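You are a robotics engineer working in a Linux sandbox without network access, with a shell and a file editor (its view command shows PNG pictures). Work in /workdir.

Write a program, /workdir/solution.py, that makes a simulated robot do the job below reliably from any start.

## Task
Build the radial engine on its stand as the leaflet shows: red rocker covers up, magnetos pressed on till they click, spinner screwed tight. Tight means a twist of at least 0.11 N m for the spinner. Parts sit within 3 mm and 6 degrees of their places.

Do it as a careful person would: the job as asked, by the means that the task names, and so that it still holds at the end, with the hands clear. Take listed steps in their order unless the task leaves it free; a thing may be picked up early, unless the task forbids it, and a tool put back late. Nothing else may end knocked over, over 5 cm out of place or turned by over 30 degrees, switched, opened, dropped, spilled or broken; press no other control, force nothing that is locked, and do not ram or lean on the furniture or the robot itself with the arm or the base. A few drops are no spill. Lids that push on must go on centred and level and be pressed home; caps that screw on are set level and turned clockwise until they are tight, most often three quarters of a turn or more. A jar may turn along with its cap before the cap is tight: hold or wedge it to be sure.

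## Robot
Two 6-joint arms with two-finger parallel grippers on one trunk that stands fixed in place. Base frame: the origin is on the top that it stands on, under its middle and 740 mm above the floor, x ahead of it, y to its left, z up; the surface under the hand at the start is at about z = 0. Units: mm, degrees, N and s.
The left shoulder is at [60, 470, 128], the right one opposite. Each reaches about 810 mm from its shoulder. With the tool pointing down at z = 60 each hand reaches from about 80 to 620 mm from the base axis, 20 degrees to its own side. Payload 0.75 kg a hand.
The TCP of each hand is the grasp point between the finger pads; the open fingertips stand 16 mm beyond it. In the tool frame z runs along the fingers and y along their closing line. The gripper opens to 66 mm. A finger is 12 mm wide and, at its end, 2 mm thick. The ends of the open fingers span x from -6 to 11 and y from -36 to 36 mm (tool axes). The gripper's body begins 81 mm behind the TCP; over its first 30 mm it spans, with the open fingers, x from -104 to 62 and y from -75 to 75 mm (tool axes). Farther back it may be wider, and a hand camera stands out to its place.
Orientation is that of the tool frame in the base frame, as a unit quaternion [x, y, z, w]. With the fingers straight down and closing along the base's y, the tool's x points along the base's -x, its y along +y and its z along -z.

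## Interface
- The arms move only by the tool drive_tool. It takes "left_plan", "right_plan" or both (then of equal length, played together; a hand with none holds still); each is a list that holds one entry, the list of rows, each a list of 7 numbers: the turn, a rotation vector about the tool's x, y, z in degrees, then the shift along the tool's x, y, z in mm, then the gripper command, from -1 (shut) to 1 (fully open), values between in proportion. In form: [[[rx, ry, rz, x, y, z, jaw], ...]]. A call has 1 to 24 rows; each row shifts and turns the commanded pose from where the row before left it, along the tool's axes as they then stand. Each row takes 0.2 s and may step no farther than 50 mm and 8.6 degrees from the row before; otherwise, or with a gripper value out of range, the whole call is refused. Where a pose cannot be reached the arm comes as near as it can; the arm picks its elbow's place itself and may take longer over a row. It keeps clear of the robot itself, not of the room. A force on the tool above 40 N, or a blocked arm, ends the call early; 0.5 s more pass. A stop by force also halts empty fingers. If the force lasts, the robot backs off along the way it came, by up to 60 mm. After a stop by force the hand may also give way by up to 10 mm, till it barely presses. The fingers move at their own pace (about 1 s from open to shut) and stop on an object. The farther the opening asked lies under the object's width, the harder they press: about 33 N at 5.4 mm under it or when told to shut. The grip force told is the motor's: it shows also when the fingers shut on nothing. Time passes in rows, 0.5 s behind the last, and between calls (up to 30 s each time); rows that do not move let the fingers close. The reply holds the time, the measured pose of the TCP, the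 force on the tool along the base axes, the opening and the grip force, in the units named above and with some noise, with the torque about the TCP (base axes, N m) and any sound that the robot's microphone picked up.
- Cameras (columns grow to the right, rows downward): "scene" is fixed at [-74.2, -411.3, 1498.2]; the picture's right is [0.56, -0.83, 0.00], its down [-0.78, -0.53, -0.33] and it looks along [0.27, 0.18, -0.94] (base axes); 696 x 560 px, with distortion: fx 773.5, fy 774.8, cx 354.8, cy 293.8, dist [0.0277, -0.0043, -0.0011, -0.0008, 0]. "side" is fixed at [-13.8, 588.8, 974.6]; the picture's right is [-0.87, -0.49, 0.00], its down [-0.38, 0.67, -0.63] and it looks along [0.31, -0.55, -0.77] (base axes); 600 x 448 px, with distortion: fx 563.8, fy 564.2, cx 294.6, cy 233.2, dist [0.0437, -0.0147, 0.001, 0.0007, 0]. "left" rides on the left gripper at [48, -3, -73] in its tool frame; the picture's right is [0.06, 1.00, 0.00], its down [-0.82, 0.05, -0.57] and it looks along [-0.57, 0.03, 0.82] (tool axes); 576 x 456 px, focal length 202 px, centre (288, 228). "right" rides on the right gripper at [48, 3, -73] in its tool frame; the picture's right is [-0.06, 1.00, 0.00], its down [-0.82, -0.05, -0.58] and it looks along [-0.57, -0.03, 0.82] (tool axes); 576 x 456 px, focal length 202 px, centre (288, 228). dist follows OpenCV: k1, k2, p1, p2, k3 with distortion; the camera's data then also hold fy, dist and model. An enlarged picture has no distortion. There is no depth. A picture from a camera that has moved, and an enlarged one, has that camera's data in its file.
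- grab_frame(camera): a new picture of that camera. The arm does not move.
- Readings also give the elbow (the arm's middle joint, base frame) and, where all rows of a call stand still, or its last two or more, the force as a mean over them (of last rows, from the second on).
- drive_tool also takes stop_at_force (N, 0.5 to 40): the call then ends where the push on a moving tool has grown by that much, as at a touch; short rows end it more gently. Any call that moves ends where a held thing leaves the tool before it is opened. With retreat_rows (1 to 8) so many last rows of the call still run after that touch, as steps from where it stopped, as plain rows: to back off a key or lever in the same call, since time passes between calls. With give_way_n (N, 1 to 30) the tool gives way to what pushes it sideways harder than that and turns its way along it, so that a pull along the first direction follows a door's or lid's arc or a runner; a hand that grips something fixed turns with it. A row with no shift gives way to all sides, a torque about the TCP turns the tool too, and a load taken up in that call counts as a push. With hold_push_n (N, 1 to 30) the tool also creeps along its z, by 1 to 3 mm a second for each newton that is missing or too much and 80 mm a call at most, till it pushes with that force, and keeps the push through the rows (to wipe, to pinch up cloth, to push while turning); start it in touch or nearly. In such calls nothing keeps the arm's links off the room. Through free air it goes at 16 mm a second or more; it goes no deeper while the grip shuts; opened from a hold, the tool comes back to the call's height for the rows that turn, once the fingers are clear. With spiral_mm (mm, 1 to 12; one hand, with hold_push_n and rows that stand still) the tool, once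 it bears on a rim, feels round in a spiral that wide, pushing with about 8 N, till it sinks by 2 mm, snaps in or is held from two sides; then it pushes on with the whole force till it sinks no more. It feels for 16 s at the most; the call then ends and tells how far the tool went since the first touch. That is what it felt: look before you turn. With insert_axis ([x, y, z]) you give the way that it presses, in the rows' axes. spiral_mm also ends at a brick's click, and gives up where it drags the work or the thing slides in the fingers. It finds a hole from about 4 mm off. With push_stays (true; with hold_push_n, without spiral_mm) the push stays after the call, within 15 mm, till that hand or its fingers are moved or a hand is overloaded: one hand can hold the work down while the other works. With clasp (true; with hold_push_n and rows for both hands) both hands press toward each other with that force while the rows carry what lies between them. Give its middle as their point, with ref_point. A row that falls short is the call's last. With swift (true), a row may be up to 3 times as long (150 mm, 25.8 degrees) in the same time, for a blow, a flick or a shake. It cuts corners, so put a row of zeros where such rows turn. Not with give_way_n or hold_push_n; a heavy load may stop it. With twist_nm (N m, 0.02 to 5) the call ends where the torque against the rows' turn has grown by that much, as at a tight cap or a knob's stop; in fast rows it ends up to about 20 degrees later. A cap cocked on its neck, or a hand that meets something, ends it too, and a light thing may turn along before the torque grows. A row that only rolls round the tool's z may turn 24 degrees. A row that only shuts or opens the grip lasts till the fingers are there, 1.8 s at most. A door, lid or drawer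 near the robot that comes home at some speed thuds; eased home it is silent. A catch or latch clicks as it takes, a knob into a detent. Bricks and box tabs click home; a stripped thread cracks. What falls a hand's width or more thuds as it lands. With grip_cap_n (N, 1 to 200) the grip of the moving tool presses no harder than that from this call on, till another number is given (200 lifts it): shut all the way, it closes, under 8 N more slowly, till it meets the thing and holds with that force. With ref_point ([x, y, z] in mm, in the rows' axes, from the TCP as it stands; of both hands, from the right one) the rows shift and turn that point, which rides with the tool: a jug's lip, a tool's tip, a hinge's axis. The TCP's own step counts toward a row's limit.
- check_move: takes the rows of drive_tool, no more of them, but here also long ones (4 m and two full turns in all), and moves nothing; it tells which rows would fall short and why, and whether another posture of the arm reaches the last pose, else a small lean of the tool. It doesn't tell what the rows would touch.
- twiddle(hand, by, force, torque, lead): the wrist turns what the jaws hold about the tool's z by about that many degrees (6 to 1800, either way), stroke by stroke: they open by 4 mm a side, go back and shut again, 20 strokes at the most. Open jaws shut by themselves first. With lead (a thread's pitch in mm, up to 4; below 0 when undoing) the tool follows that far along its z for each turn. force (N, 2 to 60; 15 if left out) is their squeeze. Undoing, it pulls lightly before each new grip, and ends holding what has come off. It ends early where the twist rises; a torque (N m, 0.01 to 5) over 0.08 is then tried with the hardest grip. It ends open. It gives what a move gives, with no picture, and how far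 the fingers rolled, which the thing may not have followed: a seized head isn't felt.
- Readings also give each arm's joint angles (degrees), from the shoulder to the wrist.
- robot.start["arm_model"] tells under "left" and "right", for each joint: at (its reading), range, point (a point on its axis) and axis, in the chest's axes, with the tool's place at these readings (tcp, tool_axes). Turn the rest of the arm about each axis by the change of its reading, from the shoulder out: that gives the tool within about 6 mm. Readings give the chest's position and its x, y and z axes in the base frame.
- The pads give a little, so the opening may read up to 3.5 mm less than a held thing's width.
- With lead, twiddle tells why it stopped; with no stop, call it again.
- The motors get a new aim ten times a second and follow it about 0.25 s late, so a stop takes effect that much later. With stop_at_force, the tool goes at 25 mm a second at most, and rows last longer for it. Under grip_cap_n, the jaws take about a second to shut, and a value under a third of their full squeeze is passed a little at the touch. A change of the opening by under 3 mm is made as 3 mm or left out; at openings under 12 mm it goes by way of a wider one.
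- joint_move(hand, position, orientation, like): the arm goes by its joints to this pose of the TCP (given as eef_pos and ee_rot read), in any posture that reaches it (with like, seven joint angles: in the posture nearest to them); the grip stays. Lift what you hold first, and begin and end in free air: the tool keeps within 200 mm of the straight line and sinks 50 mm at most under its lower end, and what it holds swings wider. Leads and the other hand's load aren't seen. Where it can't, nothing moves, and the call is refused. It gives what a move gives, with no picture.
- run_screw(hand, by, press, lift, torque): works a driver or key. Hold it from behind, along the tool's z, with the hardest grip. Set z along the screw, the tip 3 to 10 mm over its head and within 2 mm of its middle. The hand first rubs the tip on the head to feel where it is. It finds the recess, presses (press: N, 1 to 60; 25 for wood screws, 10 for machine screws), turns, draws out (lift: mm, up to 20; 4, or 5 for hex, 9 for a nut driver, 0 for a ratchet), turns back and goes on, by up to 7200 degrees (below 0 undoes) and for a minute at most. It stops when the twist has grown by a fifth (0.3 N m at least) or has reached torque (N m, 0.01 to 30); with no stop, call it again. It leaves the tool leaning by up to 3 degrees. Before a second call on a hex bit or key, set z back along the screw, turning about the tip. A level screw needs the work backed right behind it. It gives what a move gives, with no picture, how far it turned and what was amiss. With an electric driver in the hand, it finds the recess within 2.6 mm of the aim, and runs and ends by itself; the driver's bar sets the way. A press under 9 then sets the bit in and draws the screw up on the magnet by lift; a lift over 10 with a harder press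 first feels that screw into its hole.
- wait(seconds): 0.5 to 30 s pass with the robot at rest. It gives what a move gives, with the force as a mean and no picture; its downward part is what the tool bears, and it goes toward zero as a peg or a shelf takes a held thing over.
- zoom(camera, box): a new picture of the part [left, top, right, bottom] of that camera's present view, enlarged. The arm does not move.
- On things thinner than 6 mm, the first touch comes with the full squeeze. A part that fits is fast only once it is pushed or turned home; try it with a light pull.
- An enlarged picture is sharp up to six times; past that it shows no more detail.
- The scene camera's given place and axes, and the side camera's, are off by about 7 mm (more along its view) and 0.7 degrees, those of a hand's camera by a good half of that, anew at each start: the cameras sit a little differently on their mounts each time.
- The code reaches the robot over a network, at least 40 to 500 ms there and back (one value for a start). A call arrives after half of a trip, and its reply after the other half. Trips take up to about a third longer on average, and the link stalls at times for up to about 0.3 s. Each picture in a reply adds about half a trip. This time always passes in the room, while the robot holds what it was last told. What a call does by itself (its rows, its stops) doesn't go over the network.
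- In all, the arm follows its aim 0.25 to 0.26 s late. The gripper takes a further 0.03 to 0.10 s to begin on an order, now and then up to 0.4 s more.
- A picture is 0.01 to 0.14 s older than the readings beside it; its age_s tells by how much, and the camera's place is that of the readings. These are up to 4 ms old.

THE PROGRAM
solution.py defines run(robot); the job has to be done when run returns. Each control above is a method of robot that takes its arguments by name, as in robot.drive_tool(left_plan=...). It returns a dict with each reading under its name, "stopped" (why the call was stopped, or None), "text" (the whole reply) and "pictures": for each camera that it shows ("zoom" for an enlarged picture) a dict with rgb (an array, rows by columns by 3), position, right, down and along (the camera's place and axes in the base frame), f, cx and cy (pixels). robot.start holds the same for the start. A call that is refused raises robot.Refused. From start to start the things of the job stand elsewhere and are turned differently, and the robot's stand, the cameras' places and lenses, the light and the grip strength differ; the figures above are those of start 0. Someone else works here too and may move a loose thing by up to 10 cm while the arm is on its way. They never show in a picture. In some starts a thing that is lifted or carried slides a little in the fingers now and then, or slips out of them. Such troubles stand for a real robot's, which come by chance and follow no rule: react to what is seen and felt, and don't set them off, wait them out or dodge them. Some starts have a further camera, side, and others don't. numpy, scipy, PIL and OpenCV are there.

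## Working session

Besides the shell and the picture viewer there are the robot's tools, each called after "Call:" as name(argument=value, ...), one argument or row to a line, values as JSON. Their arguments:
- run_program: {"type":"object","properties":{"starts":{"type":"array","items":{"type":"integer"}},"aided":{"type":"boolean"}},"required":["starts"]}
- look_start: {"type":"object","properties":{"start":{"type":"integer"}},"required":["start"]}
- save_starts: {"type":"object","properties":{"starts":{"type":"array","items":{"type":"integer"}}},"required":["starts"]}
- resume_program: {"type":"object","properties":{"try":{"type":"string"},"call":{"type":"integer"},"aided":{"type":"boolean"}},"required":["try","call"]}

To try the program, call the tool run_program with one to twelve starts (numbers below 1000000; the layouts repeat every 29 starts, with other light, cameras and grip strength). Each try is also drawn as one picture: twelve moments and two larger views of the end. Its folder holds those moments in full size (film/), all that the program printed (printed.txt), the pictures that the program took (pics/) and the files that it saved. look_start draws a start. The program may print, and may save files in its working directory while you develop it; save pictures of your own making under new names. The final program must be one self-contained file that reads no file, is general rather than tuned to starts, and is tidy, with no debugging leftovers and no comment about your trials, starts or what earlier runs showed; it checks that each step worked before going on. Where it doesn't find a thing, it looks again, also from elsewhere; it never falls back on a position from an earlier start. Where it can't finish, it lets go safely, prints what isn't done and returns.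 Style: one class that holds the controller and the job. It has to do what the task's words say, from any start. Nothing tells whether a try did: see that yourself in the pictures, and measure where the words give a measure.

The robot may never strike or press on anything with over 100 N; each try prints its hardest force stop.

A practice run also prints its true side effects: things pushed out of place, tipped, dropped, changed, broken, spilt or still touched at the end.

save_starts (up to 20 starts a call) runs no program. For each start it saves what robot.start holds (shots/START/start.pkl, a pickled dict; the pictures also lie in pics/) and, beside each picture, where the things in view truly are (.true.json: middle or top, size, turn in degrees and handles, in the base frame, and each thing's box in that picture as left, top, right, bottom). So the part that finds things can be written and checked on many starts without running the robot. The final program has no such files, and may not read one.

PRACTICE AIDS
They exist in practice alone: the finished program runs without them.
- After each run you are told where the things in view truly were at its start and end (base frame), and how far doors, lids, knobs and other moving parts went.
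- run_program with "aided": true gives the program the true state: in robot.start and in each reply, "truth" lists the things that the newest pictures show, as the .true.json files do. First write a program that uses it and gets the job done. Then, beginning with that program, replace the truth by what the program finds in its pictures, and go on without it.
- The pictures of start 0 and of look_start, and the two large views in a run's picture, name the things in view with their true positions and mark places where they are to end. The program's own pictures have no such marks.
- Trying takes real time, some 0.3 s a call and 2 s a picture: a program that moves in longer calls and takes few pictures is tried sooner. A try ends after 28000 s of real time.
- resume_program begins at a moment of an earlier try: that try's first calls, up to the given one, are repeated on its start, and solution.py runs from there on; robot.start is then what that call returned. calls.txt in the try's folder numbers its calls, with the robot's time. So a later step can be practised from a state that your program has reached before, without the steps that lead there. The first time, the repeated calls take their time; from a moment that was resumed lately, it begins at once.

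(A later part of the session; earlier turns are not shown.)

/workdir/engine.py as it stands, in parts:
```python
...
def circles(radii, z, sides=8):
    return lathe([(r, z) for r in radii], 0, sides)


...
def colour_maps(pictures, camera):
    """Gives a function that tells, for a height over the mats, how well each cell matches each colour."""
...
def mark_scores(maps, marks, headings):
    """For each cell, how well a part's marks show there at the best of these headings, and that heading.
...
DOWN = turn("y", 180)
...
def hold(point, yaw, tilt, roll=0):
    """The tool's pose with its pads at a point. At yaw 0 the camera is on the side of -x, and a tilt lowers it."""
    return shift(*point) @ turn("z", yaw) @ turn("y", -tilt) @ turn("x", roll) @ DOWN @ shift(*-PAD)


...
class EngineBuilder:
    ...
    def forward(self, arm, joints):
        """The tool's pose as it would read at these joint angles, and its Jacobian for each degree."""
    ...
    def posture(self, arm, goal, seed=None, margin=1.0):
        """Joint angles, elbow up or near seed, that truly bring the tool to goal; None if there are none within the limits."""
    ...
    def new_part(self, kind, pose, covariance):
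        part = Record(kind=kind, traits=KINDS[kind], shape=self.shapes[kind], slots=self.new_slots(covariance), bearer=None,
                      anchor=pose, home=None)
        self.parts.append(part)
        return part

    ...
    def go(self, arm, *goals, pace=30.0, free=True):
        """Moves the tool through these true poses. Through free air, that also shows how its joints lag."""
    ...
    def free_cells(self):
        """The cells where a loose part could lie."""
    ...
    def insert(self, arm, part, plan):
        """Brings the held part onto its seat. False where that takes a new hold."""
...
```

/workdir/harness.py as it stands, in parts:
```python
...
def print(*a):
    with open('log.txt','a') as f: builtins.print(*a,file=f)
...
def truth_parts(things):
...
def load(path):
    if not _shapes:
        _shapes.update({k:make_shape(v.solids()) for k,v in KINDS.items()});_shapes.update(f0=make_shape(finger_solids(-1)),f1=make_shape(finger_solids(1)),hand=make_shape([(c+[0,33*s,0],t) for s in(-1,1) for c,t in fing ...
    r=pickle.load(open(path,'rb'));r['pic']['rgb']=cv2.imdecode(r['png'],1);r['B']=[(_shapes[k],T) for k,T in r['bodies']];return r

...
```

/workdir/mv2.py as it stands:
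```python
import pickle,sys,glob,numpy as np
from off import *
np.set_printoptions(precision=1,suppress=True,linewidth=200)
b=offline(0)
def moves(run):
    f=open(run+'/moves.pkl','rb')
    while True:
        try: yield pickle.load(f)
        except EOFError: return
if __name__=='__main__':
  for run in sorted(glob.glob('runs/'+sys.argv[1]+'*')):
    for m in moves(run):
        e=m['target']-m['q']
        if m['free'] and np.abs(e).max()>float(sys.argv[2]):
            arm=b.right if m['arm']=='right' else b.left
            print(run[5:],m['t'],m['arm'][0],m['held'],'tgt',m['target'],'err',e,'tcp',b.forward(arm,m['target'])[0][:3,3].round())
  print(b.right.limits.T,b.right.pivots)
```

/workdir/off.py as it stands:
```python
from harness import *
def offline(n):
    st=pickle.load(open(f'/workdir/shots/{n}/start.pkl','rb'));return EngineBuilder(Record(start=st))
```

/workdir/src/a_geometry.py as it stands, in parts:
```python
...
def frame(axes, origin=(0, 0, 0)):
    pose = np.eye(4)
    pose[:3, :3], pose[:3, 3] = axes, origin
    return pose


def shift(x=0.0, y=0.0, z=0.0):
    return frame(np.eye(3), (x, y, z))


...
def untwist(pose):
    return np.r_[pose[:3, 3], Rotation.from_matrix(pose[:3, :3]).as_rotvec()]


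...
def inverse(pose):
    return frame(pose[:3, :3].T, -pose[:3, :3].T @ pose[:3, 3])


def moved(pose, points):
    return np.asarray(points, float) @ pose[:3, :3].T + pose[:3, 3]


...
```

View /workdir/runs/026_start41/film.png

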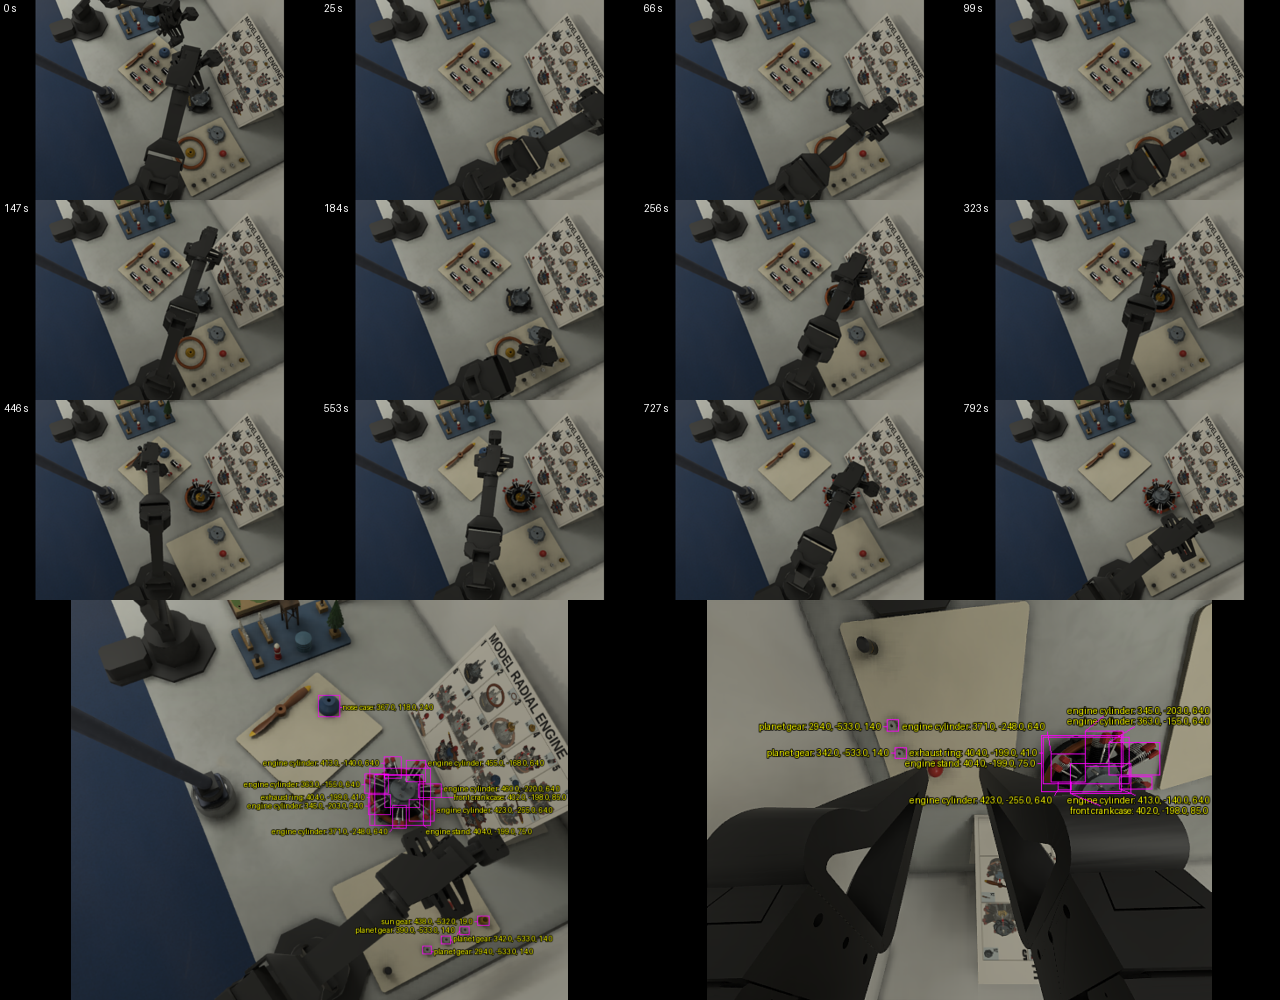

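```bash
cd /workdir && cat > solution.py <<'EOF'
import sys
sys.path.insert(0,'/workdir')
from harness import *
def run(robot):
    b=EngineBuilder(robot);arm=b.right;out=[];rng=np.random.default_rng(0);shown=0
    b.go(arm,shift(300,-470,200)@DOWN)
    for n in range(700):
        r=rng.uniform(120,230);az=rng.uniform(-45,20);z=rng.choice([23,23,45,78,150]);yaw=rng.uniform(-180,180);tilt=rng.choice([0,8,-8,16,-16,-24,24,-32])
        tool=hold((60+r*np.cos(np.radians(az)),-470+r*np.sin(np.radians(az)),z),yaw,tilt)
        q=b.posture(arm,tool)
        if q is None: continue
        poses=[b.forward(arm,arm.joints+(q-arm.joints)*s)[0] for s in np.linspace(0,1,7)[1:]];rows=[];a=arm.aim
        for p in poses:
            st=untwist(inverse(a)@p);a=p;rows.append([float(v) for v in np.r_[np.degrees(st[3:]),st[:3],0]])
        rep=robot.check_move(right_plan=[rows]);out.append((q,tool,r,az,z,yaw,tilt,rep['text']))
        if shown<3 and n%7==0: shown+=1;print(q.round(),list(rep.keys()),rep['text'][:500])
    pickle.dump(out,open('cm.pkl','wb'))
EOF
```

```text
(no output)
```

Call:
run_program(
  starts=[41],
)

```text
start 41: the program ran to its end; ended at 49 s after 681 calls; force stops 0; side effects: none; picture: runs/027_start41/film.png
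truly, at the start (base frame, mm): engine stand middle [403.0, -199.0, 75.0], turned -111.0 degrees; exhaust ring middle [247.0, -406.0, 15.0], turned -90.0 degrees; cam drum middle [247.0, -406.0, 20.0], turned -90.0 degrees; engine cylinder middle [201.0, -42.0, 24.0], turned -70.0 degrees; engine cylinder middle [169.0, 46.0, 24.0], turned -70.0 degrees; engine cylinder middle [263.0, -20.0, 24.0], turned -70.0 degrees; engine cylinder middle [231.0, 68.0, 24.0], turned -70.0 degrees; engine cylinder middle [325.0, 2.0, 24.0], turned -70.0 degrees; engine cylinder middle [294.0, 91.0, 24.0], turned -70.0 degrees; engine cylinder middle [387.0, 24.0, 24.0], turned -70.0 degrees; front crankcase middle [396.0, -383.0, 23.0], turned -90.0 degrees; planet gear middle [294.0, -533.0, 14.0], turned -90.0 degrees; planet gear middle [342.0, -533.0, 14.0], turned -90.0 degrees; planet gear middle [390.0, -533.0, 14.0], turned -90.0 degrees; sun gear middle [438.0, -532.0, 19.0], turned -90.0 degrees; nose case middle [367.0, 118.0, 24.0], turned -70.0 degrees
truly, at the end (base frame, mm): engine stand middle [403.0, -199.0, 75.0], turned -111.0 degrees; exhaust ring middle [247.0, -406.0, 15.0], turned -90.0 degrees; cam drum middle [247.0, -406.0, 20.0], turned -90.0 degrees; engine cylinder middle [201.0, -42.0, 24.0], turned -70.0 degrees; engine cylinder middle [169.0, 46.0, 24.0], turned -70.0 degrees; engine cylinder middle [263.0, -20.0, 24.0], turned -70.0 degrees; engine cylinder middle [231.0, 68.0, 24.0], turned -70.0 degrees; engine cylinder middle [325.0, 2.0, 24.0], turned -70.0 degrees; engine cylinder middle [294.0, 91.0, 24.0], turned -70.0 degrees; engine cylinder middle [387.0, 24.0, 24.0], turned -70.0 degrees; front crankcase middle [396.0, -383.0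, 23.0], turned -90.0 degrees; planet gear middle [294.0, -533.0, 14.0], turned -90.0 degrees; planet gear middle [342.0, -533.0, 14.0], turned -90.0 degrees; planet gear middle [390.0, -533.0, 14.0], turned -90.0 degrees; sun gear middle [438.0, -532.0, 19.0], turned -90.0 degrees; nose case middle [367.0, 118.0, 24.0], turned -70.0 degrees
[-28. -19. 150.   0.  49. 146.] ['stopped', 'text', 'every row is in reach', 'pictures'] every row is in reach
[-14. -14. 122.  10.  94.  24.] ['stopped', 'text', 'every row is in reach', 'pictures'] every row is in reach
[  8. -25. 142.  -2.  71. 170.] ['stopped', 'text', 'every row is in reach', 'pictures'] every row is in reach
```

```bash
cd /workdir && cat > t13.py <<'EOF'
from off import *
import collections,re
out=pickle.load(open('runs/027_start41/cm.pkl','rb'))
c=collections.Counter(re.sub(r'[-\d.]+','#',o[-1]) for o in out)
for k,v in c.most_common(8): print(v,k[:420])
bad=[o for o in out if not o[-1].startswith('every')]
for o in sorted(bad,key=lambda o:-o[2])[:14]: print(o[0].round(),np.round(o[2:7]),o[-1][:130])
EOF
python t13.py
```

```text
489 every row is in reach
96 right hand would fall short: row # (row #: the arm would meet the robot's body; short by # mm and # degrees; no clear posture reaches the last pose from here; it does with the tool turned by [#, #, #] degrees about the base axes)
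48 right hand would fall short: row #, # (row #: the arm would meet the robot's body; short by # mm and # degrees; no clear posture reaches the last pose from here)
38 right hand would fall short: row # (row #: the arm would meet the robot's body; short by # mm and # degrees; no clear posture reaches the last pose from here)
5 right hand would fall short: row #, #, # (row #: the arm would meet the robot's body; short by # mm and # degrees; no clear posture reaches the last pose from here)
4 right hand would fall short: row #, # (row #: the arm would meet the robot's body; short by # mm and # degrees; no clear posture reaches the last pose from here; it does with the tool turned by [#, #, #] degrees about the base axes)
[ -0. -24. 159.  24.  25. 135.] [ 230.    9.   23. -155.  -24.] right hand would fall short: row 6 (row 6: the arm would meet the robot's body; short by 9.0 mm and 9.0 degrees; no clear posture 
[  -9.  -27.  160.  -28.   29. -123.] [215. -22.  23. 137. -24.] right hand would fall short: row 6 (row 6: the arm would meet the robot's body; short by 8.0 mm and 7.0 degrees; no clear posture 
[-27. -33. 168.  33.  17. 133.] [213. -17.  23. 171. -32.] right hand would fall short: row 6 (row 6: the arm would meet the robot's body; short by 38.0 mm and 32.0 degrees; no clear postur
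[-29. -31. 163.  26.  29. 128.] [ 202.  -15.   23. -177.  -24.] right hand would fall short: row 6 (row 6: the arm would meet the robot's body; short by 12.0 mm and 12.0 degrees; no clear postur
[-39. -47. 168.  30.  35. 126.] [188. -20.  45. 173. -32.] right hand would fall short: row 6 (row 6: the arm would meet the robot's body; short by 19.0 mm and 19.0 degrees; no clear postur
[  3. -25. 163. -47.  46. -65.] [186. -34.  23. 103. -32.] right hand would fall short: row 6 (row 6: the arm would meet the robot's body; short by 29.0 mm and 20.0 degrees; no clear postur
[-26. -34. 164. -27.  34.  59.] [183. -42.  23. -64.  24.] right hand would fall short: row 6 (row 6: the arm would meet the robot's body; short by 10.0 mm and 3.0 degrees; no clear posture
[  -9.  -24.  154.   -9.   45. -119.] [183. -17.  23. 117.  -8.] right hand would fall short: row 6 (row 6: the arm would meet the robot's body; short by 3.0 mm and 2.0 degrees; no clear posture 
[   9.  -33.  161.   -5.   36. -166.] [183.   5.  23. 178. -16.] right hand would fall short: row 6 (row 6: the arm would meet the robot's body; short by 12.0 mm and 13.0 degrees; no clear postur
[-38. -35. 164.  25.  33. -55.] [183. -23.  23.  -2.  24.] right hand would fall short: row 6 (row 6: the arm would meet the robot's body; short by 11.0 mm and 2.0 degrees; no clear posture
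[ -40.  -33.  162.   -6.   36. -164.] [182. -44.  23. 128. -16.] right hand would fall short: row 6 (row 6: the arm would meet the robot's body; short by 15.0 mm and 9.0 degrees; no clear posture
[-60. -25. 157.  22.  45.  95.] [ 182.  -41.   23. -170.  -16.] right hand would fall short: row 6 (row 6: the arm would meet the robot's body; short by 24.0 mm and 19.0 degrees; no clear postur
[  5. -26. 160. -34.  46. -77.] [178. -25.  23. 105. -24.] right hand would fall short: row 6 (row 6: the arm would meet the robot's body; short by 22.0 mm and 15.0 degrees; no clear postur
[-25. -40. 166.  10.  30. -20.] [177. -19.  23. -13.  24.] right hand would fall short: row 6 (row 6: the arm would meet the robot's body; short by 11.0 mm and 2.0 degrees; no clear posture
```

```bash
cd /workdir && cat > t14.py <<'EOF'
from off import *
from scipy.optimize import differential_evolution
out=pickle.load(open('runs/027_start41/cm.pkl','rb'));b=offline(0);arm=b.right
bad=np.array([not o[-1].startswith('every') for o in out]);T=np.array([o[1] for o in out]);Q=np.array([o[0] for o in out])
def elbow(q):
    pose=np.eye(4)
    for k in range(2):
        R=cv2.Rodrigues(arm.axes[k]*np.radians(q[k]-arm.zero[k]))[0];pose=pose@frame(R,arm.pivots[k]-R@arm.pivots[k])
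    return moved(pose,arm.pivots[2])
El=np.array([elbow(q) for q in Q]);S=arm.pivots[1]
def seg(P,A,B):
    d=B-A;t=(((P-A)*d).sum(-1)/(d*d).sum(-1)).clip(0,1);return np.linalg.norm(P-A-t[...,None]*d,axis=-1)
def feats(p):
    P=T[:,:3,:3]@np.array(p,float)+T[:,:3,3]
    return seg(P,S*[1,1,0],S),seg(P,S,El)
def model(v):
    pts=[((v[0],0,v[1]),v[2]),((v[3],v[4],v[5]),v[6]),((v[3],-v[4],v[5]),v[6]),((v[7],0,v[8]),v[9]),((0,0,0),v[10])]
    return np.min([np.minimum(f[0]-r,f[1]-r+v[11]) for p,r in pts for f in [feats(p)]],axis=0)
def loss(v):
    m=model(v);return np.log1p(np.exp(np.where(bad,m,-m)/3)).sum()
r=differential_evolution(loss,[(-104,-30),(-170,-70),(40,130),(-50,40),(20,75),(-150,-70),(40,130),(20,80),(-140,-60),(40,130),(40,130),(-20,50)],seed=0,maxiter=150,popsize=12)
m=model(r.x);print(r.x.round(),r.fun,'bad max',np.sort(m[bad])[-8:],'good min',np.sort(m[~bad])[:8])
for q in ([4.4,-26.8,150.8,-31.5,70.7,-52.2],[4.9,-20.6,154.6,-34.1,62.5,-45.9],[-11.6,-29.6,152.9,-10.2,58.3,-76.1],[-11.5,-34.,148.4,-9.3,67.3,-77.7]):
    T=b.forward(arm,np.array(q))[0][None];El=elbow(q)[None];print(model(r.x))
EOF
python t14.py
```

```text
[ -73. -170.  106.    6.   42.  -80.  130.   20. -140.  126.  128.   22.] 166.3245973085111 bad max [ 8.7   8.95  9.15 11.24 11.69 16.13 17.29 19.88] good min [-40.01 -32.81 -24.8  -21.   -14.36  -9.37  -9.31  -8.23]
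[-11.8]
[-15.4]
[-18.59]
[-11.7]
```

```bash
cd /workdir && for s in 30 36; do echo == $s; sed -n '/STEP 10/,$p' runs/026_start$s/log.txt | awk '/does not go on/{exit}{print}' | tac | awk '{print} /PICK/{exit}' | tac | cut -c1-120 | sed 's/  */ /g' | grep -v 'sd \[\(6\|1\.[3-9] 4\)' | head -24; done
```

```text
== 30
PICK right magneto [ 199. -567. 8.] tool z [-0.14 -0.51 -0.85] yaw 75
 [218] t=647.5 magneto score 0.55 n181 tw [ 0.14 -0.67 0.01 -0.38 -0.06 0.01] sd [0.7 0.7 0.8 0.2 0.2 0.1] 0.1s
 [220] t=649.4 magneto score 0.58 n166 tw [ 0.14 -0.16 -0.18 -0.04 -0.01 0. ] sd [0.5 0.4 0.7 0.2 0.2 0.1] 0.1s
 s -6.0 | 0.14 -0.07 15.4 | -0.16 0.26 -0.09 | F [1.6, -0.1, 5.1] w 30.0
 s -6.0 | -0.03 0.31 9.6 | -0.16 0.26 -0.07 | F [1.4, -0.7, 4.6] w 30.0
 s -6.0 | 0.53 0.29 7.6 | -0.22 0.25 0.20 | F [1.3, 0.7, 5.4] w 30.0
 s -1.5 | 0.34 0.28 7.5 | -0.22 0.25 0.20 | F [0.6, 1.0, 4.9] w 30.0
 s -1.5 | 0.24 0.28 7.4 | -0.22 0.25 0.20 | F [0.8, 0.4, 4.8] w 30.0
 s -1.5 | 0.27 0.29 7.2 | -0.15 0.21 0.37 | F [0.8, 1.0, 4.7] w 30.0
 s -1.5 | 0.16 0.27 7.1 | -0.22 0.30 0.36 | F [0.3, 1.0, 4.2] w 30.0
 lower to 0.0 -> False
 [222] t=660.3 magneto held score 0.58 n178 tw [-0.03 -0.22 0.12 -0.47 -0.09 -0. ] sd [1. 1. 0.8 1.5 1.5 0.1] 0.1s
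 [223] t=660.3 magneto held score 0.58 n179 tw [ 0.01 -0.22 0.11 -0.47 -0.14 0.12] sd [2.6 5.9 4.1 7.9 3.8 3. ] 0.2s
in hand [ 0.03 1.11 16.32 -0.42 0.91 0.97] 14.3 33.2
SLIDE magneto [-7.75 -0.26 14.42 0.14 -0.64 1.24] 660.3
== 36
PICK right magneto [ 207. -532. 8.] tool z [-0.04 -0.13 -0.99] yaw 75
 [218] t=740.9 magneto score 0.61 n263 tw [-0.24 -0.04 0.39 0.02 -0.01 -0. ] sd [0.6 0.6 0.8 0.2 0.2 0.1] 0.1s
 [220] t=743.2 magneto score 0.61 n309 tw [-0.13 0.06 0.16 -0.01 0. -0. ] sd [0.4 0.4 0.6 0.1 0.1 0.1] 0.1s
 s -6.0 | 0.87 -0.26 15.7 | 0.03 -0.27 0.24 | F [0.6, -0.4, 5.2] w 30.0
 s -6.0 | 0.54 0.01 10.0 | -0.20 0.27 0.19 | F [0.9, -0.5, 5.5] w 30.0
 s -6.0 | -0.16 0.09 6.8 | -0.20 0.27 0.19 | F [0.5, -0.3, 6.7] w 30.0
 s -6.0 | -0.36 0.09 6.6 | -0.21 0.27 0.19 | F [-0.1, -0.1, 5.6] w 30.0
 lower to 0.0 -> False
 [222] t=752.8 magneto held score 0.62 n273 tw [ 0.29 -0.19 0.23 -0.37 -0.77 -0. ] sd [1. 1. 0.8 1.5 1.5 0.1] 0.1s
 [223] t=752.8 magneto held score 0.62 n273 tw [ 0.29 -0.19 0.23 -0.36 -0.76 -0.78] sd [2.5 5.7 4.1 7.9 3.8 3. ] 0.2s
in hand [-0.3 0.56 14.76 -0.07 1.44 0.61] 14.4 28.9
SLIDE magneto [-1.59 -0.42 14.68 1.27 -0.44 0.79] 752.8
```

```bash
cd /workdir && cat > t15.py <<'EOF'
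from off import *
import matplotlib;matplotlib.use('Agg');import matplotlib.pyplot as plt
out=pickle.load(open('runs/027_start41/cm.pkl','rb'));b=offline(0);arm=b.right;S=arm.pivots[1]
bad=np.array([not o[-1].startswith('every') for o in out]);T=np.array([o[1] for o in out]);Q=np.array([o[0] for o in out])
f,ax=plt.subplots(2,3,figsize=(15,9));ax=ax.ravel()
for a,back in zip(ax,(100,150,200)):
    P=T[:,:3,3]-back*T[:,:3,2]-S;r=np.hypot(P[:,0],P[:,1]);a.scatter(r,P[:,2],c=np.where(bad,'r','g'),s=8);a.set_title('r,z of point %d behind'%back)
ax[3].scatter(Q[:,5],Q[:,2],c=np.where(bad,'r','g'),s=8);ax[3].set_title('q6,q3')
P=T[:,:3,3]-110*T[:,:3,2]-S;ax[4].scatter(Q[:,5],np.linalg.norm(P,axis=1),c=np.where(bad,'r','g'),s=8);ax[4].set_title('q6, dist of 110 behind')
ax[5].scatter(Q[:,4],Q[:,2],c=np.where(bad,'r','g'),s=8);ax[5].set_title('q5,q3')
plt.tight_layout();plt.savefig('v/a.png',dpi=70)
EOF
python t15.py 2>&1 | tail -2; python - <<'EOF'
import sys;sys.path.insert(0,'/workdir')
from off import *
r=[]
for n in range(29):
    things={}
    for c in offline(n).reply['pictures'] if n==0 else pickle.load(open(f'/workdir/shots/{n}/start.pkl','rb'))['pictures']:
        for t in json.load(open(f'/workdir/shots/{n}/pics/000_{c}.true.json'))['things']: things[(t['name'],tuple(t['centre']))]=t
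    m=[T[:2,3] for k,T in truth_parts(things.values()) if k=='magneto']
    if m: p=min(m,key=lambda p:np.linalg.norm(p-[60,-470]));r.append((n,*p.round().astype(int).tolist(),int(np.linalg.norm(p-[60,-470]))))
print(sorted(r,key=lambda x:x[-1]))
EOF
```

```text
    ^^^^^^^^^^^^^^^^^
ModuleNotFoundError: No module named 'matplotlib'
[(27, 204, -496, 146), (6, 200, -518, 147), (28, 204, -501, 147), (12, 199, -534, 153), (17, 191, -560, 159), (19, 219, -461, 159), (25, 203, -545, 161), (5, 220, -506, 163), (7, 211, -535, 164), (8, 206, -558, 170), (26, 218, -536, 171), (22, 201, -572, 174), (18, 234, -501, 176), (24, 234, -501, 176), (1, 209, -568, 178), (23, 224, -549, 182), (3, 233, -531, 183), (4, 226, -548, 183), (14, 214, -573, 185), (10, 239, -520, 186), (20, 233, -542, 187), (9, 240, -524, 188), (21, 231, -567, 196), (0, 240, -554, 198), (11, 229, -577, 200), (2, 243, -563, 205), (13, 253, -547, 208), (16, 253, -551, 209), (15, 241, -587, 215)]
```

```bash
cd /workdir && cat > t15.py <<'EOF'
from off import *
out=pickle.load(open('runs/027_start41/cm.pkl','rb'));b=offline(0);arm=b.right;S=arm.pivots[1]
bad=np.array([not o[-1].startswith('every') for o in out]);T=np.array([o[1] for o in out]);Q=np.array([o[0] for o in out])
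def sc(x,y,title):
    im=np.full((330,420,3),255,np.uint8);X=30+(x-x.min())/np.ptp(x)*380;Y=300-(y-y.min())/np.ptp(y)*275
    for u,v,k in zip(X,Y,bad): cv2.circle(im,(int(u),int(v)),2,(0,0,255) if k else (0,150,0),-1)
    cv2.putText(im,f'{title} x {x.min():.0f}..{x.max():.0f} y {y.min():.0f}..{y.max():.0f}',(5,15),0,.45,(0,0,0));return im
ims=[]
for back in (100,150,200):
    P=T[:,:3,3]-back*T[:,:3,2]-S;ims.append(sc(np.hypot(P[:,0],P[:,1]),P[:,2],'r,z of %d behind'%back))
P=T[:,:3,3]-110*T[:,:3,2]-S
ims+=[sc(Q[:,5],Q[:,2],'q6,q3'),sc(Q[:,5],np.linalg.norm(P,axis=1),'q6,d110'),sc(Q[:,4],Q[:,2],'q5,q3')]
cv2.imwrite('v/a.png',np.vstack([np.hstack(ims[:3]),np.hstack(ims[3:])]))
EOF
python t15.py
```

```text
(no output)
```

View /workdir/v/a.png

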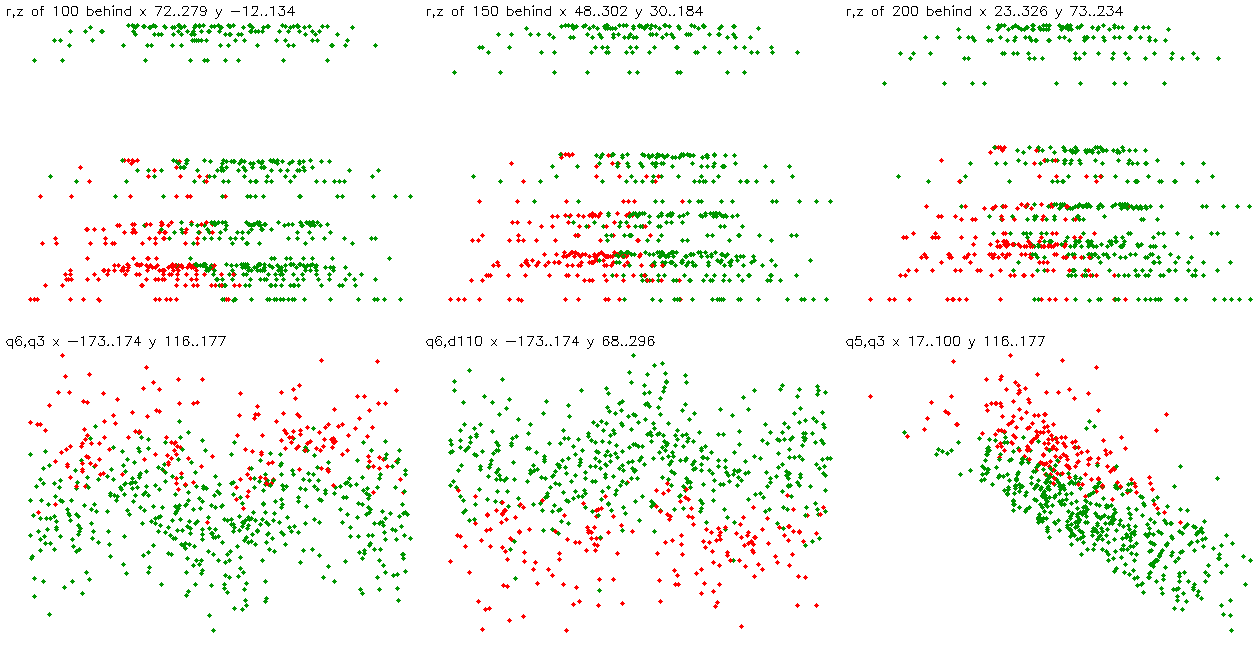

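```bash
cd /workdir && for s in 29 36 38; do echo == $s; awk '/does not go on/{print;exit}{print}' runs/026_start$s/log.txt | tac | awk '{print} /PICK/{exit}' | tac | cut -c1-120 | sed 's/  */ /g' | grep -v '^ \[\|lower to .* True' | awk '/^ s /{last2=last;last=$0;next}{if(last&&/lower/)print last;last="";print}' | head -24; done; tail -4 runs/026_start38/log.txt | cut -c1-100; python - <<'EOF'
import sys;sys.argv=['','x','9']
from mv2 import *
for m in list(moves('runs/026_start38'))[-4:]: print(m['t'],m['target'],m['q'])
EOF
```

```text
== 29
PICK right cylinder [268. -25. 8.] tool z [-0.03 0.14 -0.99] yaw 102
in hand [ 1.13 0.17 -0.41 0.17 0.17 -0.06] 26.8 31.9
 s -5.0 | 0.35 -1.44 9.8 | 0.15 0.03 -0.18 | F [-1.9, -7.5, 23.6] w 26.8
 lower to 4.0 -> False
 s -5.0 | 0.61 -1.33 10.5 | 0.26 -0.16 -0.17 | F [-7.4, -9.8, 20.9] w 26.8
 lower to 4.0 -> False
 s -5.0 | 0.76 -1.05 10.7 | 0.02 -0.27 -0.20 | F [-1.6, -5.8, 23.1] w 26.8
 lower to 4.0 -> False
 s -5.0 | 1.06 -1.45 10.9 | 2.60 0.45 -0.08 | F [-11.1, -12.1, 7.1] w 26.8
 lower to 4.0 -> False
slid False [-0.45 0.54 11.5 0.72 7.67 -0.08] [0.7, -0.4, -1.0] 26.8 484.6
SLIDE cylinder [ -0.65 0.07 -3.3 1.41 -23.49 -0.28] 488.1
!! Trying again: the cylinder does not go on in this hold.
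== 36
PICK right cylinder [346. 107. 8.] tool z [ 0.08 0.4 -0.91] yaw -101
 s -6.0 | 0.12 -0.42 11.6 | 0.37 -0.18 -0.03 | F [-8.4, -15.1, 1.5] w 40.7
 lower to 0.0 -> False
in hand [ 2.17 0.17 6.49 0.11 0.27 -0.04] 27.0 29.2
SLIDE cylinder [-0.65 -0.17 6.85 0.11 -0.27 0.01] 408.8
!! Trying again: the cylinder does not go on in this hold.
== 38
PICK right cylinder [203. 60. 8.] tool z [ 0.33 0.22 -0.92] yaw -106
in hand [ 1.66 -0.13 1. -2.1 -0.09 4.32] 28.2 27.9
SLIDE cylinder [ 1.25 -0.26 1.42 -3.33 -0.8 3.36] 624.4
 s -5.0 | 0.36 -0.12 11.1 | 0.38 -0.21 -0.44 | F [-6.5, -7.4, 23.7] w 28.0
 lower to 4.0 -> False
 s -1.5 | 1.94 -1.62 4.9 | -0.11 -0.15 0.10 | F [1.6, -4.8, 16.1] w 27.0
 lower to 4.0 -> False
slid False [ 3.14 3.87 -1.55 4.72 -4.58 -0.17] [1.5, 1.2, -3.0] 27.0 668.9
SLIDE cylinder [ -0.56 -0.25 8.12 -12.21 1.14 1.06] 673.6
!! Trying again: the cylinder does not go on in this hold.
!! Trying again: a way is out of reach.
!! The hands are not clear: a way is out of reach.
== checkpoint end call 458 t 673.6 real 603
!! t 673.6 real 603
665.4 [ 30.2   1.3 119.9  12.3  50.  100.3] [ 30.2   1.4 119.9  12.4  50.1 100. ]
667.2 [ 30.2   1.4 119.9  12.4  50.1 100. ] [ 30.2   1.3 119.9  12.4  50.  100. ]
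668.9 [ 30.2   1.3 119.9  12.4  50.  100. ] [ 30.2   1.3 119.9  12.5  50.1  99.9]
672.6 [ 30.2  -2.5 115.2  11.2  58.4 102. ] [ 30.2  -3.4 115.6  11.1  58.2 102.2]
```

```bash
cd /workdir && for s in 29 36 38; do echo == $s; awk '/does not go on/{print;exit}{print}' runs/026_start$s/log.txt | tac | awk '{print} /PICK/{exit}' | tac | cut -c1-120 | sed 's/  */ /g' | grep -v 'lower to .* True\|sd \[\(6\|7\.\|[0-9.]* [45]\.\|2\.1\)' | sed 's/ sd .*//' > /tmp/l$s; done; sed -n '9,32p' /tmp/l29; echo; sed -n '2,8p' /tmp/l36; echo; sed -n '2,50p' /tmp/l38
```

```text
== 29
== 36
== 38
 [151] t=444.4 cylinder held score 0.41 n712 tw [ 0.15 1.23 -0.18 -0.18 -0.09 0.29]
in hand [ 1.13 0.17 -0.41 0.17 0.17 -0.06] 26.8 31.9
 [152] t=450.4 cylinder held score 0.32 n715 tw [ 0.13 0.04 0.16 0.06 -0.02 0.02]
 [153] t=450.4 cylinder held score 0.32 n713 tw [ 0.13 0.04 0.16 0.07 -0.02 0.02]
 [154] t=450.4 stand score 0.26 n320 tw [-0.78 -1.18 1.1 0.13 0.2 0.36]
 s -2.2 | 0.24 -0.78 28.6 | -0.24 0.50 -0.76 | F [-0.1, 0.1, 4.3] w 26.8
 s -2.2 | 0.75 0.87 26.7 | -0.03 0.19 -0.55 | F [3.5, 1.7, 4.4] w 26.8
 s -2.2 | -0.29 0.51 24.5 | -0.02 0.16 -0.04 | F [2.2, 1.4, 4.8] w 26.8
 s -2.2 | -0.37 0.14 22.1 | -0.08 0.03 0.37 | F [1.3, 1.1, 6.2] w 26.8
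 s -2.2 | -0.14 -0.01 20.8 | 0.03 -0.18 0.11 | F [1.8, 1.8, 5.7] w 26.8
 s -2.1 | -0.37 -0.25 17.6 | -0.06 -0.11 0.12 | F [1.4, 2.0, 4.0] w 26.8
 s -0.0 | 0.85 -0.73 16.5 | -0.06 -0.10 -0.04 | F [-6.1, -4.3, -0.5] w 26.8
 s -2.2 | 1.31 -1.19 15.1 | -0.09 -0.36 0.02 | F [2.9, 0.8, 4.7] w 26.8
 s -2.2 | 0.79 -1.44 13.3 | -0.12 -0.22 0.29 | F [-4.1, -5.1, 5.7] w 26.8
 s -1.5 | 0.69 -1.44 13.2 | -0.12 -0.22 0.29 | F [-1.0, -3.7, 9.9] w 26.8
 s -1.5 | 0.71 -1.43 13.1 | -0.06 -0.11 0.13 | F [-1.3, -3.9, 12.9] w 26.8
 s -1.5 | 0.61 -1.53 13.0 | -0.06 -0.11 0.13 | F [0.0, -4.7, 15.7] w 26.8
 s -1.5 | 0.57 -1.74 11.9 | -0.22 -0.12 -0.11 | F [-4.3, -8.0, 15.7] w 26.8
 s -5.0 | 0.35 -1.44 9.8 | 0.15 0.03 -0.18 | F [-1.9, -7.5, 23.6] w 26.8
 lower to 4.0 -> False
 [156] t=465.5 cylinder held score 0.15 n709 tw [-0.35 -0.24 -0.69 0.1 0.29 0.09]
 [157] t=465.5 cylinder held score 0.31 n676 tw [-1.03 0.18 0.6 0.79 6.74 0.01]
 s -0.0 | 1.29 -0.76 14.6 | 6.64 1.47 -0.09 | F [-2.7, -2.3, -2.8] w 26.8
 s -2.2 | 0.86 -0.73 13.8 | 3.59 0.55 -0.02 | F [-8.9, -8.1, 0.2] w 26.8

 [130] t=398.7 cylinder score 0.43 n468 tw [ 1.72 0.64 0.12 0.04 -0.14 -0.27]
 [132] t=400.6 cylinder score 0.46 n598 tw [-0.99 0.34 0.03 0. -0.06 0. ]
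 s -6.0 | -0.99 -2.92 8.6 | -0.29 -0.13 0.14 | F [6.6, 12.7, 1.2] w 40.7
 s -6.0 | 0.12 -0.42 11.6 | 0.37 -0.18 -0.03 | F [-8.4, -15.1, 1.5] w 40.7
 lower to 0.0 -> False
 [134] t=408.8 cylinder held score 0.47 n621 tw [-0.6 -0.03 0.14 0.09 0.06 -0.02]
 [135] t=408.8 cylinder held score 0.47 n621 tw [-0.6 -0.03 0.14 0.08 0.07 -0.03]

 [196] t=613.4 cylinder score 0.29 n496 tw [-0.61 -0.37 1.35 0.02 -0.02 0.11]
 [198] t=615.2 cylinder score 0.29 n638 tw [ 0.06 -0.2 -0.12 0.01 -0.13 -0.01]
 s -6.0 | 0.65 0.07 16.6 | 0.06 -0.07 -0.06 | F [0.1, 2.3, 6.1] w 41.0
 s -6.0 | 0.06 -0.20 10.4 | 0.24 0.08 -0.01 | F [-0.7, 2.4, 3.5] w 41.0
 s -6.0 | -0.40 0.38 4.6 | 0.06 0.09 0.13 | F [1.0, 1.2, 4.9] w 41.0
 s -4.6 | -0.11 -0.16 -0.8 | -0.18 0.07 0.02 | F [0.4, -3.0, 3.7] w 41.0
 [200] t=624.4 cylinder held score 0.32 n630 tw [-1.58 0.02 0.1 2.15 -0.13 -4.57]
 [201] t=624.4 cylinder held score 0.32 n627 tw [-1.57 0.04 0.09 2.19 -0.14 -4.57]
in hand [ 1.66 -0.13 1. -2.1 -0.09 4.32] 28.2 27.9
SLIDE cylinder [ 1.25 -0.26 1.42 -3.33 -0.8 3.36] 624.4
 [202] t=639.6 cylinder held score 0.21 n635 tw [-0.13 0. 0.17 0.25 0.3 -0.06]
 [203] t=639.6 cylinder held score 0.20 n629 tw [ 2.35 1.63 -2.97 2.44 0.11 0.74]
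 [204] t=639.6 stand score 0.23 n1225 tw [ 0.53 0.49 0.53 0.15 0.11 -0.18]
 s -2.2 | 0.16 0.49 28.4 | 0.09 0.13 -0.18 | F [0.9, -0.2, 4.1] w 28.2
 s -2.2 | -0.71 0.74 26.7 | 0.06 0.05 0.23 | F [2.1, 1.1, 5.8] w 28.2
 s -2.2 | 0.20 -0.08 24.7 | 0.01 -0.20 0.18 | F [1.6, 0.9, 4.7] w 28.2
 s -2.2 | 0.20 -0.17 22.5 | 0.10 -0.05 -0.11 | F [0.9, 0.8, 5.1] w 28.2
 s -2.2 | 0.21 -0.51 20.6 | -0.05 -0.07 -0.12 | F [2.3, 0.3, 4.4] w 28.2
 s -1.9 | 0.67 -0.30 18.7 | -0.04 -0.05 -0.28 | F [1.1, -0.2, 4.4] w 28.2
 s -0.0 | -1.70 -1.24 16.0 | -0.20 0.30 0.01 | F [-1.7, -1.7, 1.7] w 28.2
 s -2.2 | -1.22 -0.11 14.4 | -0.22 0.48 -0.05 | F [-1.5, -2.3, 3.4] w 28.2
 s -2.1 | 0.31 0.23 14.2 | -0.07 -0.10 0.04 | F [-2.3, -1.7, 8.4] w 28.2
 s -1.9 | 0.47 -0.27 13.5 | 0.01 -0.15 -0.05 | F [-1.6, -2.9, 10.8] w 28.2
 s -1.5 | 0.80 -0.66 12.7 | -0.02 -0.21 -0.30 | F [-1.3, -3.8, 11.7] w 28.0
 s -5.0 | 0.36 -0.12 11.1 | 0.38 -0.21 -0.44 | F [-6.5, -7.4, 23.7] w 28.0
 lower to 4.0 -> False
 [206] t=654.2 cylinder held score 0.14 n617 tw [ 0.35 -0.6 -1.06 0.57 0.03 -0.2 ]
 [207] t=654.2 cylinder held score 0.27 n688 tw [-1.19 1.07 0.29 4.49 5.9 0.74]
 s -0.0 | 1.21 0.59 18.1 | 7.39 -4.19 -0.00 | F [8.7, 3.4, -1.3] w 27.8
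 s -2.2 | 1.75 -1.15 13.4 | 3.73 -2.42 -0.55 | F [-6.0, -4.1, 1.1] w 27.5
 s -1.5 | 1.83 -1.19 12.5 | 1.74 -1.26 -0.44 | F [-6.6, -5.0, 2.9] w 27.5
 s -5.0 | 1.99 -1.25 10.2 | 1.04 -0.88 -0.18 | F [-6.6, -6.9, 7.6] w 27.0
 s -1.5 | 1.81 -1.15 9.2 | 0.65 -0.45 -0.07 | F [-7.5, -8.5, 7.7] w 27.0
 s -1.5 | 1.84 -1.35 7.9 | 0.03 -0.34 -0.24 | F [-7.7, -8.9, 10.3] w 27.0
 s -1.5 | 1.62 -1.38 7.2 | -0.00 -0.20 -0.06 | F [-2.5, -7.2, 13.4] w 27.0
 s -1.5 | 1.84 -1.62 6.1 | -0.11 -0.15 0.10 | F [-0.6, -5.4, 15.1] w 27.0
 s -1.5 | 1.94 -1.62 4.9 | -0.11 -0.15 0.10 | F [1.6, -4.8, 16.1] w 27.0
 lower to 4.0 -> False
 [208] t=665.4 cylinder held score 0.07 n710 tw [-0.29 -0.36 1.22 -0.12 -0.42 -0.12]
 [209] t=665.4 cylinder held score 0.18 n558 tw [ 1.3 1.9 -7.29 4.62 -4.41 -0.46]
 [210] t=667.2 cylinder held score 0.18 n585 tw [ 0.06 0.01 0.15 -0.02 -0.12 0.05]
 [211] t=667.2 cylinder held score 0.17 n580 tw [-0.46 1. 0.01 2.41 1.11 0.19]
 [212] t=668.9 cylinder held score 0.18 n582 tw [ 0.02 0. 0.13 -0.08 -0.07 0.03]
 [213] t=668.9 cylinder held score 0.18 n581 tw [-0.5 0.91 -0.09 2.1 1.18 0.14]
slid False [ 3.14 3.87 -1.55 4.72 -4.58 -0.17] [1.5, 1.2, -3.0] 27.0 668.9
SLIDE cylinder [ -0.56 -0.25 8.12 -12.21 1.14 1.06] 673.6
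!! Trying again: the cylinder does not go on in this hold.
```

```bash
cd /workdir && cat > t16.py <<'EOF'
from off import *
import glob,itertools
def views(run):
    out=[]
    for f in sorted(glob.glob(run+'/view_*.pkl'))[1:5]:
        pics,cam=pickle.load(open(f,'rb'))
        for p in pics: p['rgb']=cv2.imdecode(p['png'],1)
        out.append(colour_maps(pics,cam))
    return out
def truth(n):
    n%=29;things={}
    for f in glob.glob(f'shots/{n}/pics/*.true.json'):
        for t in json.load(open(f))['things']: things[(t['name'],tuple(t['centre']))]=t
    return truth_parts(things.values())
pairs=lambda r,z,n:[np.array([[s*q*np.cos(a),s*q*np.sin(a),z] for q in r for s in(-1,1)]) for a in np.arange(n)*np.pi/n]
V={'planet':{'old':MARKS['planet'],
 'lines':[("silver grey",circles([2,5],8))]+[("not silver grey",p) for p in pairs([16,21],8,6)],
 'lines2':[("not ground",circles([2,5],8)),("silver grey",circles([2,5],8))]+[("ground",p) for p in pairs([16,21],8,4)],
 'blob':[("silver grey",p) for p in pairs([4],8,2)]+[("ground",circles([17,22],8))]},
 'magneto':{'old':MARKS['magneto'],'b':[("black",circles([2,5],16)),("ground silver",circles([28],12))],'c':[("black",circles([2,5],16)),("not black",circles([24],12)),("ground silver",circles([32],8))]}}
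b=offline(0)
for run in sorted(glob.glob('runs/02[56]_*'))[int(sys.argv[1])::2]:
    n=int(run.split('start')[1]);maps=views(run);T=truth(n);line=run[5:]
    for kind,vs in V.items():
        true=np.array([t[:2,3]+[5,0] for k,t in T if k==kind])
        if not len(true): continue
        b.parts=[]
        for k,t in T:
            if k not in(kind,'planet'): b.new_part(k,shift(5)@t,np.eye(6))
        free=b.free_cells()&(GRID[...,0]>100);st=[t for k,t in T if k=='stand'][0]
        for name,marks in vs.items():
            sc=np.array([mark_scores(m,marks,[0])[0] for m in maps])
            for mode,s in (('',sc.max(0)),('+',np.sort(sc,0)[-2:].mean(0))):
                best=cv2.GaussianBlur(s,(0,0),.8)/(1+(np.linalg.norm(GRID-st[:2,3],axis=2)/520)**6)*free;seq='';left=list(true);low=0
                for _ in range(14):
                    i,j=np.unravel_index(best.argmax(),best.shape);d=[np.linalg.norm(GRID[i,j]-t) for t in left]
                    if min(d)<17: left.pop(int(np.argmin(d)));seq+='+';low=best[i,j]
                    else: seq+='.'
                    best[np.linalg.norm(GRID-GRID[i,j],axis=2)<16]=0
                    if not left: break
                line+=f' |{name}{mode} {seq.count(".")}/{low*100:.0f}'
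    print(line,flush=True)
EOF
python t16.py 0 > /tmp/o0 2>&1 & python t16.py 1 > /tmp/o1 2>&1; wait; sort /tmp/o0 /tmp/o1 | cut -c1-260
```

```text
025_start29 |old 6/51 |old+ 7/46 |lines 13/35 |lines+ 13/25 |lines2 1/19 |lines2+ 0/18 |blob 5/42 |blob+ 9/33 |old 0/70 |old+ 0/64 |b 1/72 |b+ 1/68 |c 1/69 |c+ 1/63
025_start30 |old 0/61 |old+ 0/56 |lines 2/33 |lines+ 1/28 |lines2 0/33 |lines2+ 0/27 |blob 0/48 |blob+ 0/40 |old 1/60 |old+ 13/61 |b 10/58 |b+ 13/67 |c 8/55 |c+ 13/64
025_start36 |old 0/56 |old+ 0/55 |lines 7/29 |lines+ 1/27 |lines2 0/33 |lines2+ 0/28 |blob 0/44 |blob+ 0/40 |old 1/61 |old+ 1/45 |b 1/71 |b+ 1/53 |c 1/67 |c+ 1/51
025_start43 |old 0/56 |old+ 0/52 |lines 12/32 |lines+ 12/30 |lines2 0/27 |lines2+ 0/24 |blob 1/43 |blob+ 2/35 |old 1/65 |old+ 9/33 |b 1/71 |b+ 13/65 |c 1/66 |c+ 9/33
025_start48 |old 0/59 |old+ 0/57 |lines 1/35 |lines+ 0/30 |lines2 0/30 |lines2+ 0/29 |blob 1/47 |blob+ 0/40 |old 0/75 |old+ 0/70 |b 1/78 |b+ 1/74 |c 0/76 |c+ 0/72
025_start53 |old 0/70 |old+ 0/64 |lines 0/47 |lines+ 0/42 |lines2 0/48 |lines2+ 0/38 |blob 0/57 |blob+ 0/48 |old 0/81 |old+ 1/70 |b 0/82 |b+ 1/78 |c 0/81 |c+ 0/76
026_start29 |old 12/54 |old+ 12/52 |lines 13/31 |lines+ 13/23 |lines2 2/17 |lines2+ 2/14 |blob 8/39 |blob+ 12/41 |old 0/70 |old+ 0/63 |b 1/71 |b+ 1/69 |c 1/68 |c+ 1/63
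026_start30 |old 0/61 |old+ 0/56 |lines 2/33 |lines+ 1/30 |lines2 0/34 |lines2+ 0/29 |blob 0/48 |blob+ 0/41 |old 1/63 |old+ 13/63 |b 8/60 |b+ 13/70 |c 7/55 |c+ 13/65
026_start36 |old 0/58 |old+ 0/54 |lines 6/29 |lines+ 1/28 |lines2 0/33 |lines2+ 0/31 |blob 0/44 |blob+ 0/39 |old 2/61 |old+ 1/45 |b 1/71 |b+ 1/53 |c 0/66 |c+ 1/51
026_start38 |old 0/63 |old+ 0/61 |lines 1/41 |lines+ 0/37 |lines2 0/39 |lines2+ 0/35 |blob 0/56 |blob+ 0/49 |old 0/79 |old+ 1/68 |b 0/81 |b+ 1/76 |c 0/78 |c+ 0/73
026_start41 |old 0/62 |old+ 0/60 |lines 3/31 |lines+ 1/27 |lines2 0/33 |lines2+ 0/31 |blob 0/54 |blob+ 0/50 |old 11/57 |old+ 13/65 |b 13/81 |b+ 13/76 |c 13/80 |c+ 12/35
026_start56 |old 1/62 |old+ 0/61 |lines 0/37 |lines+ 0/36 |lines2 0/39 |lines2+ 0/37 |blob 1/51 |blob+ 0/46 |old 1/64 |old+ 2/44 |b 6/68 |b+ 7/52 |c 6/57 |c+ 5/47
```

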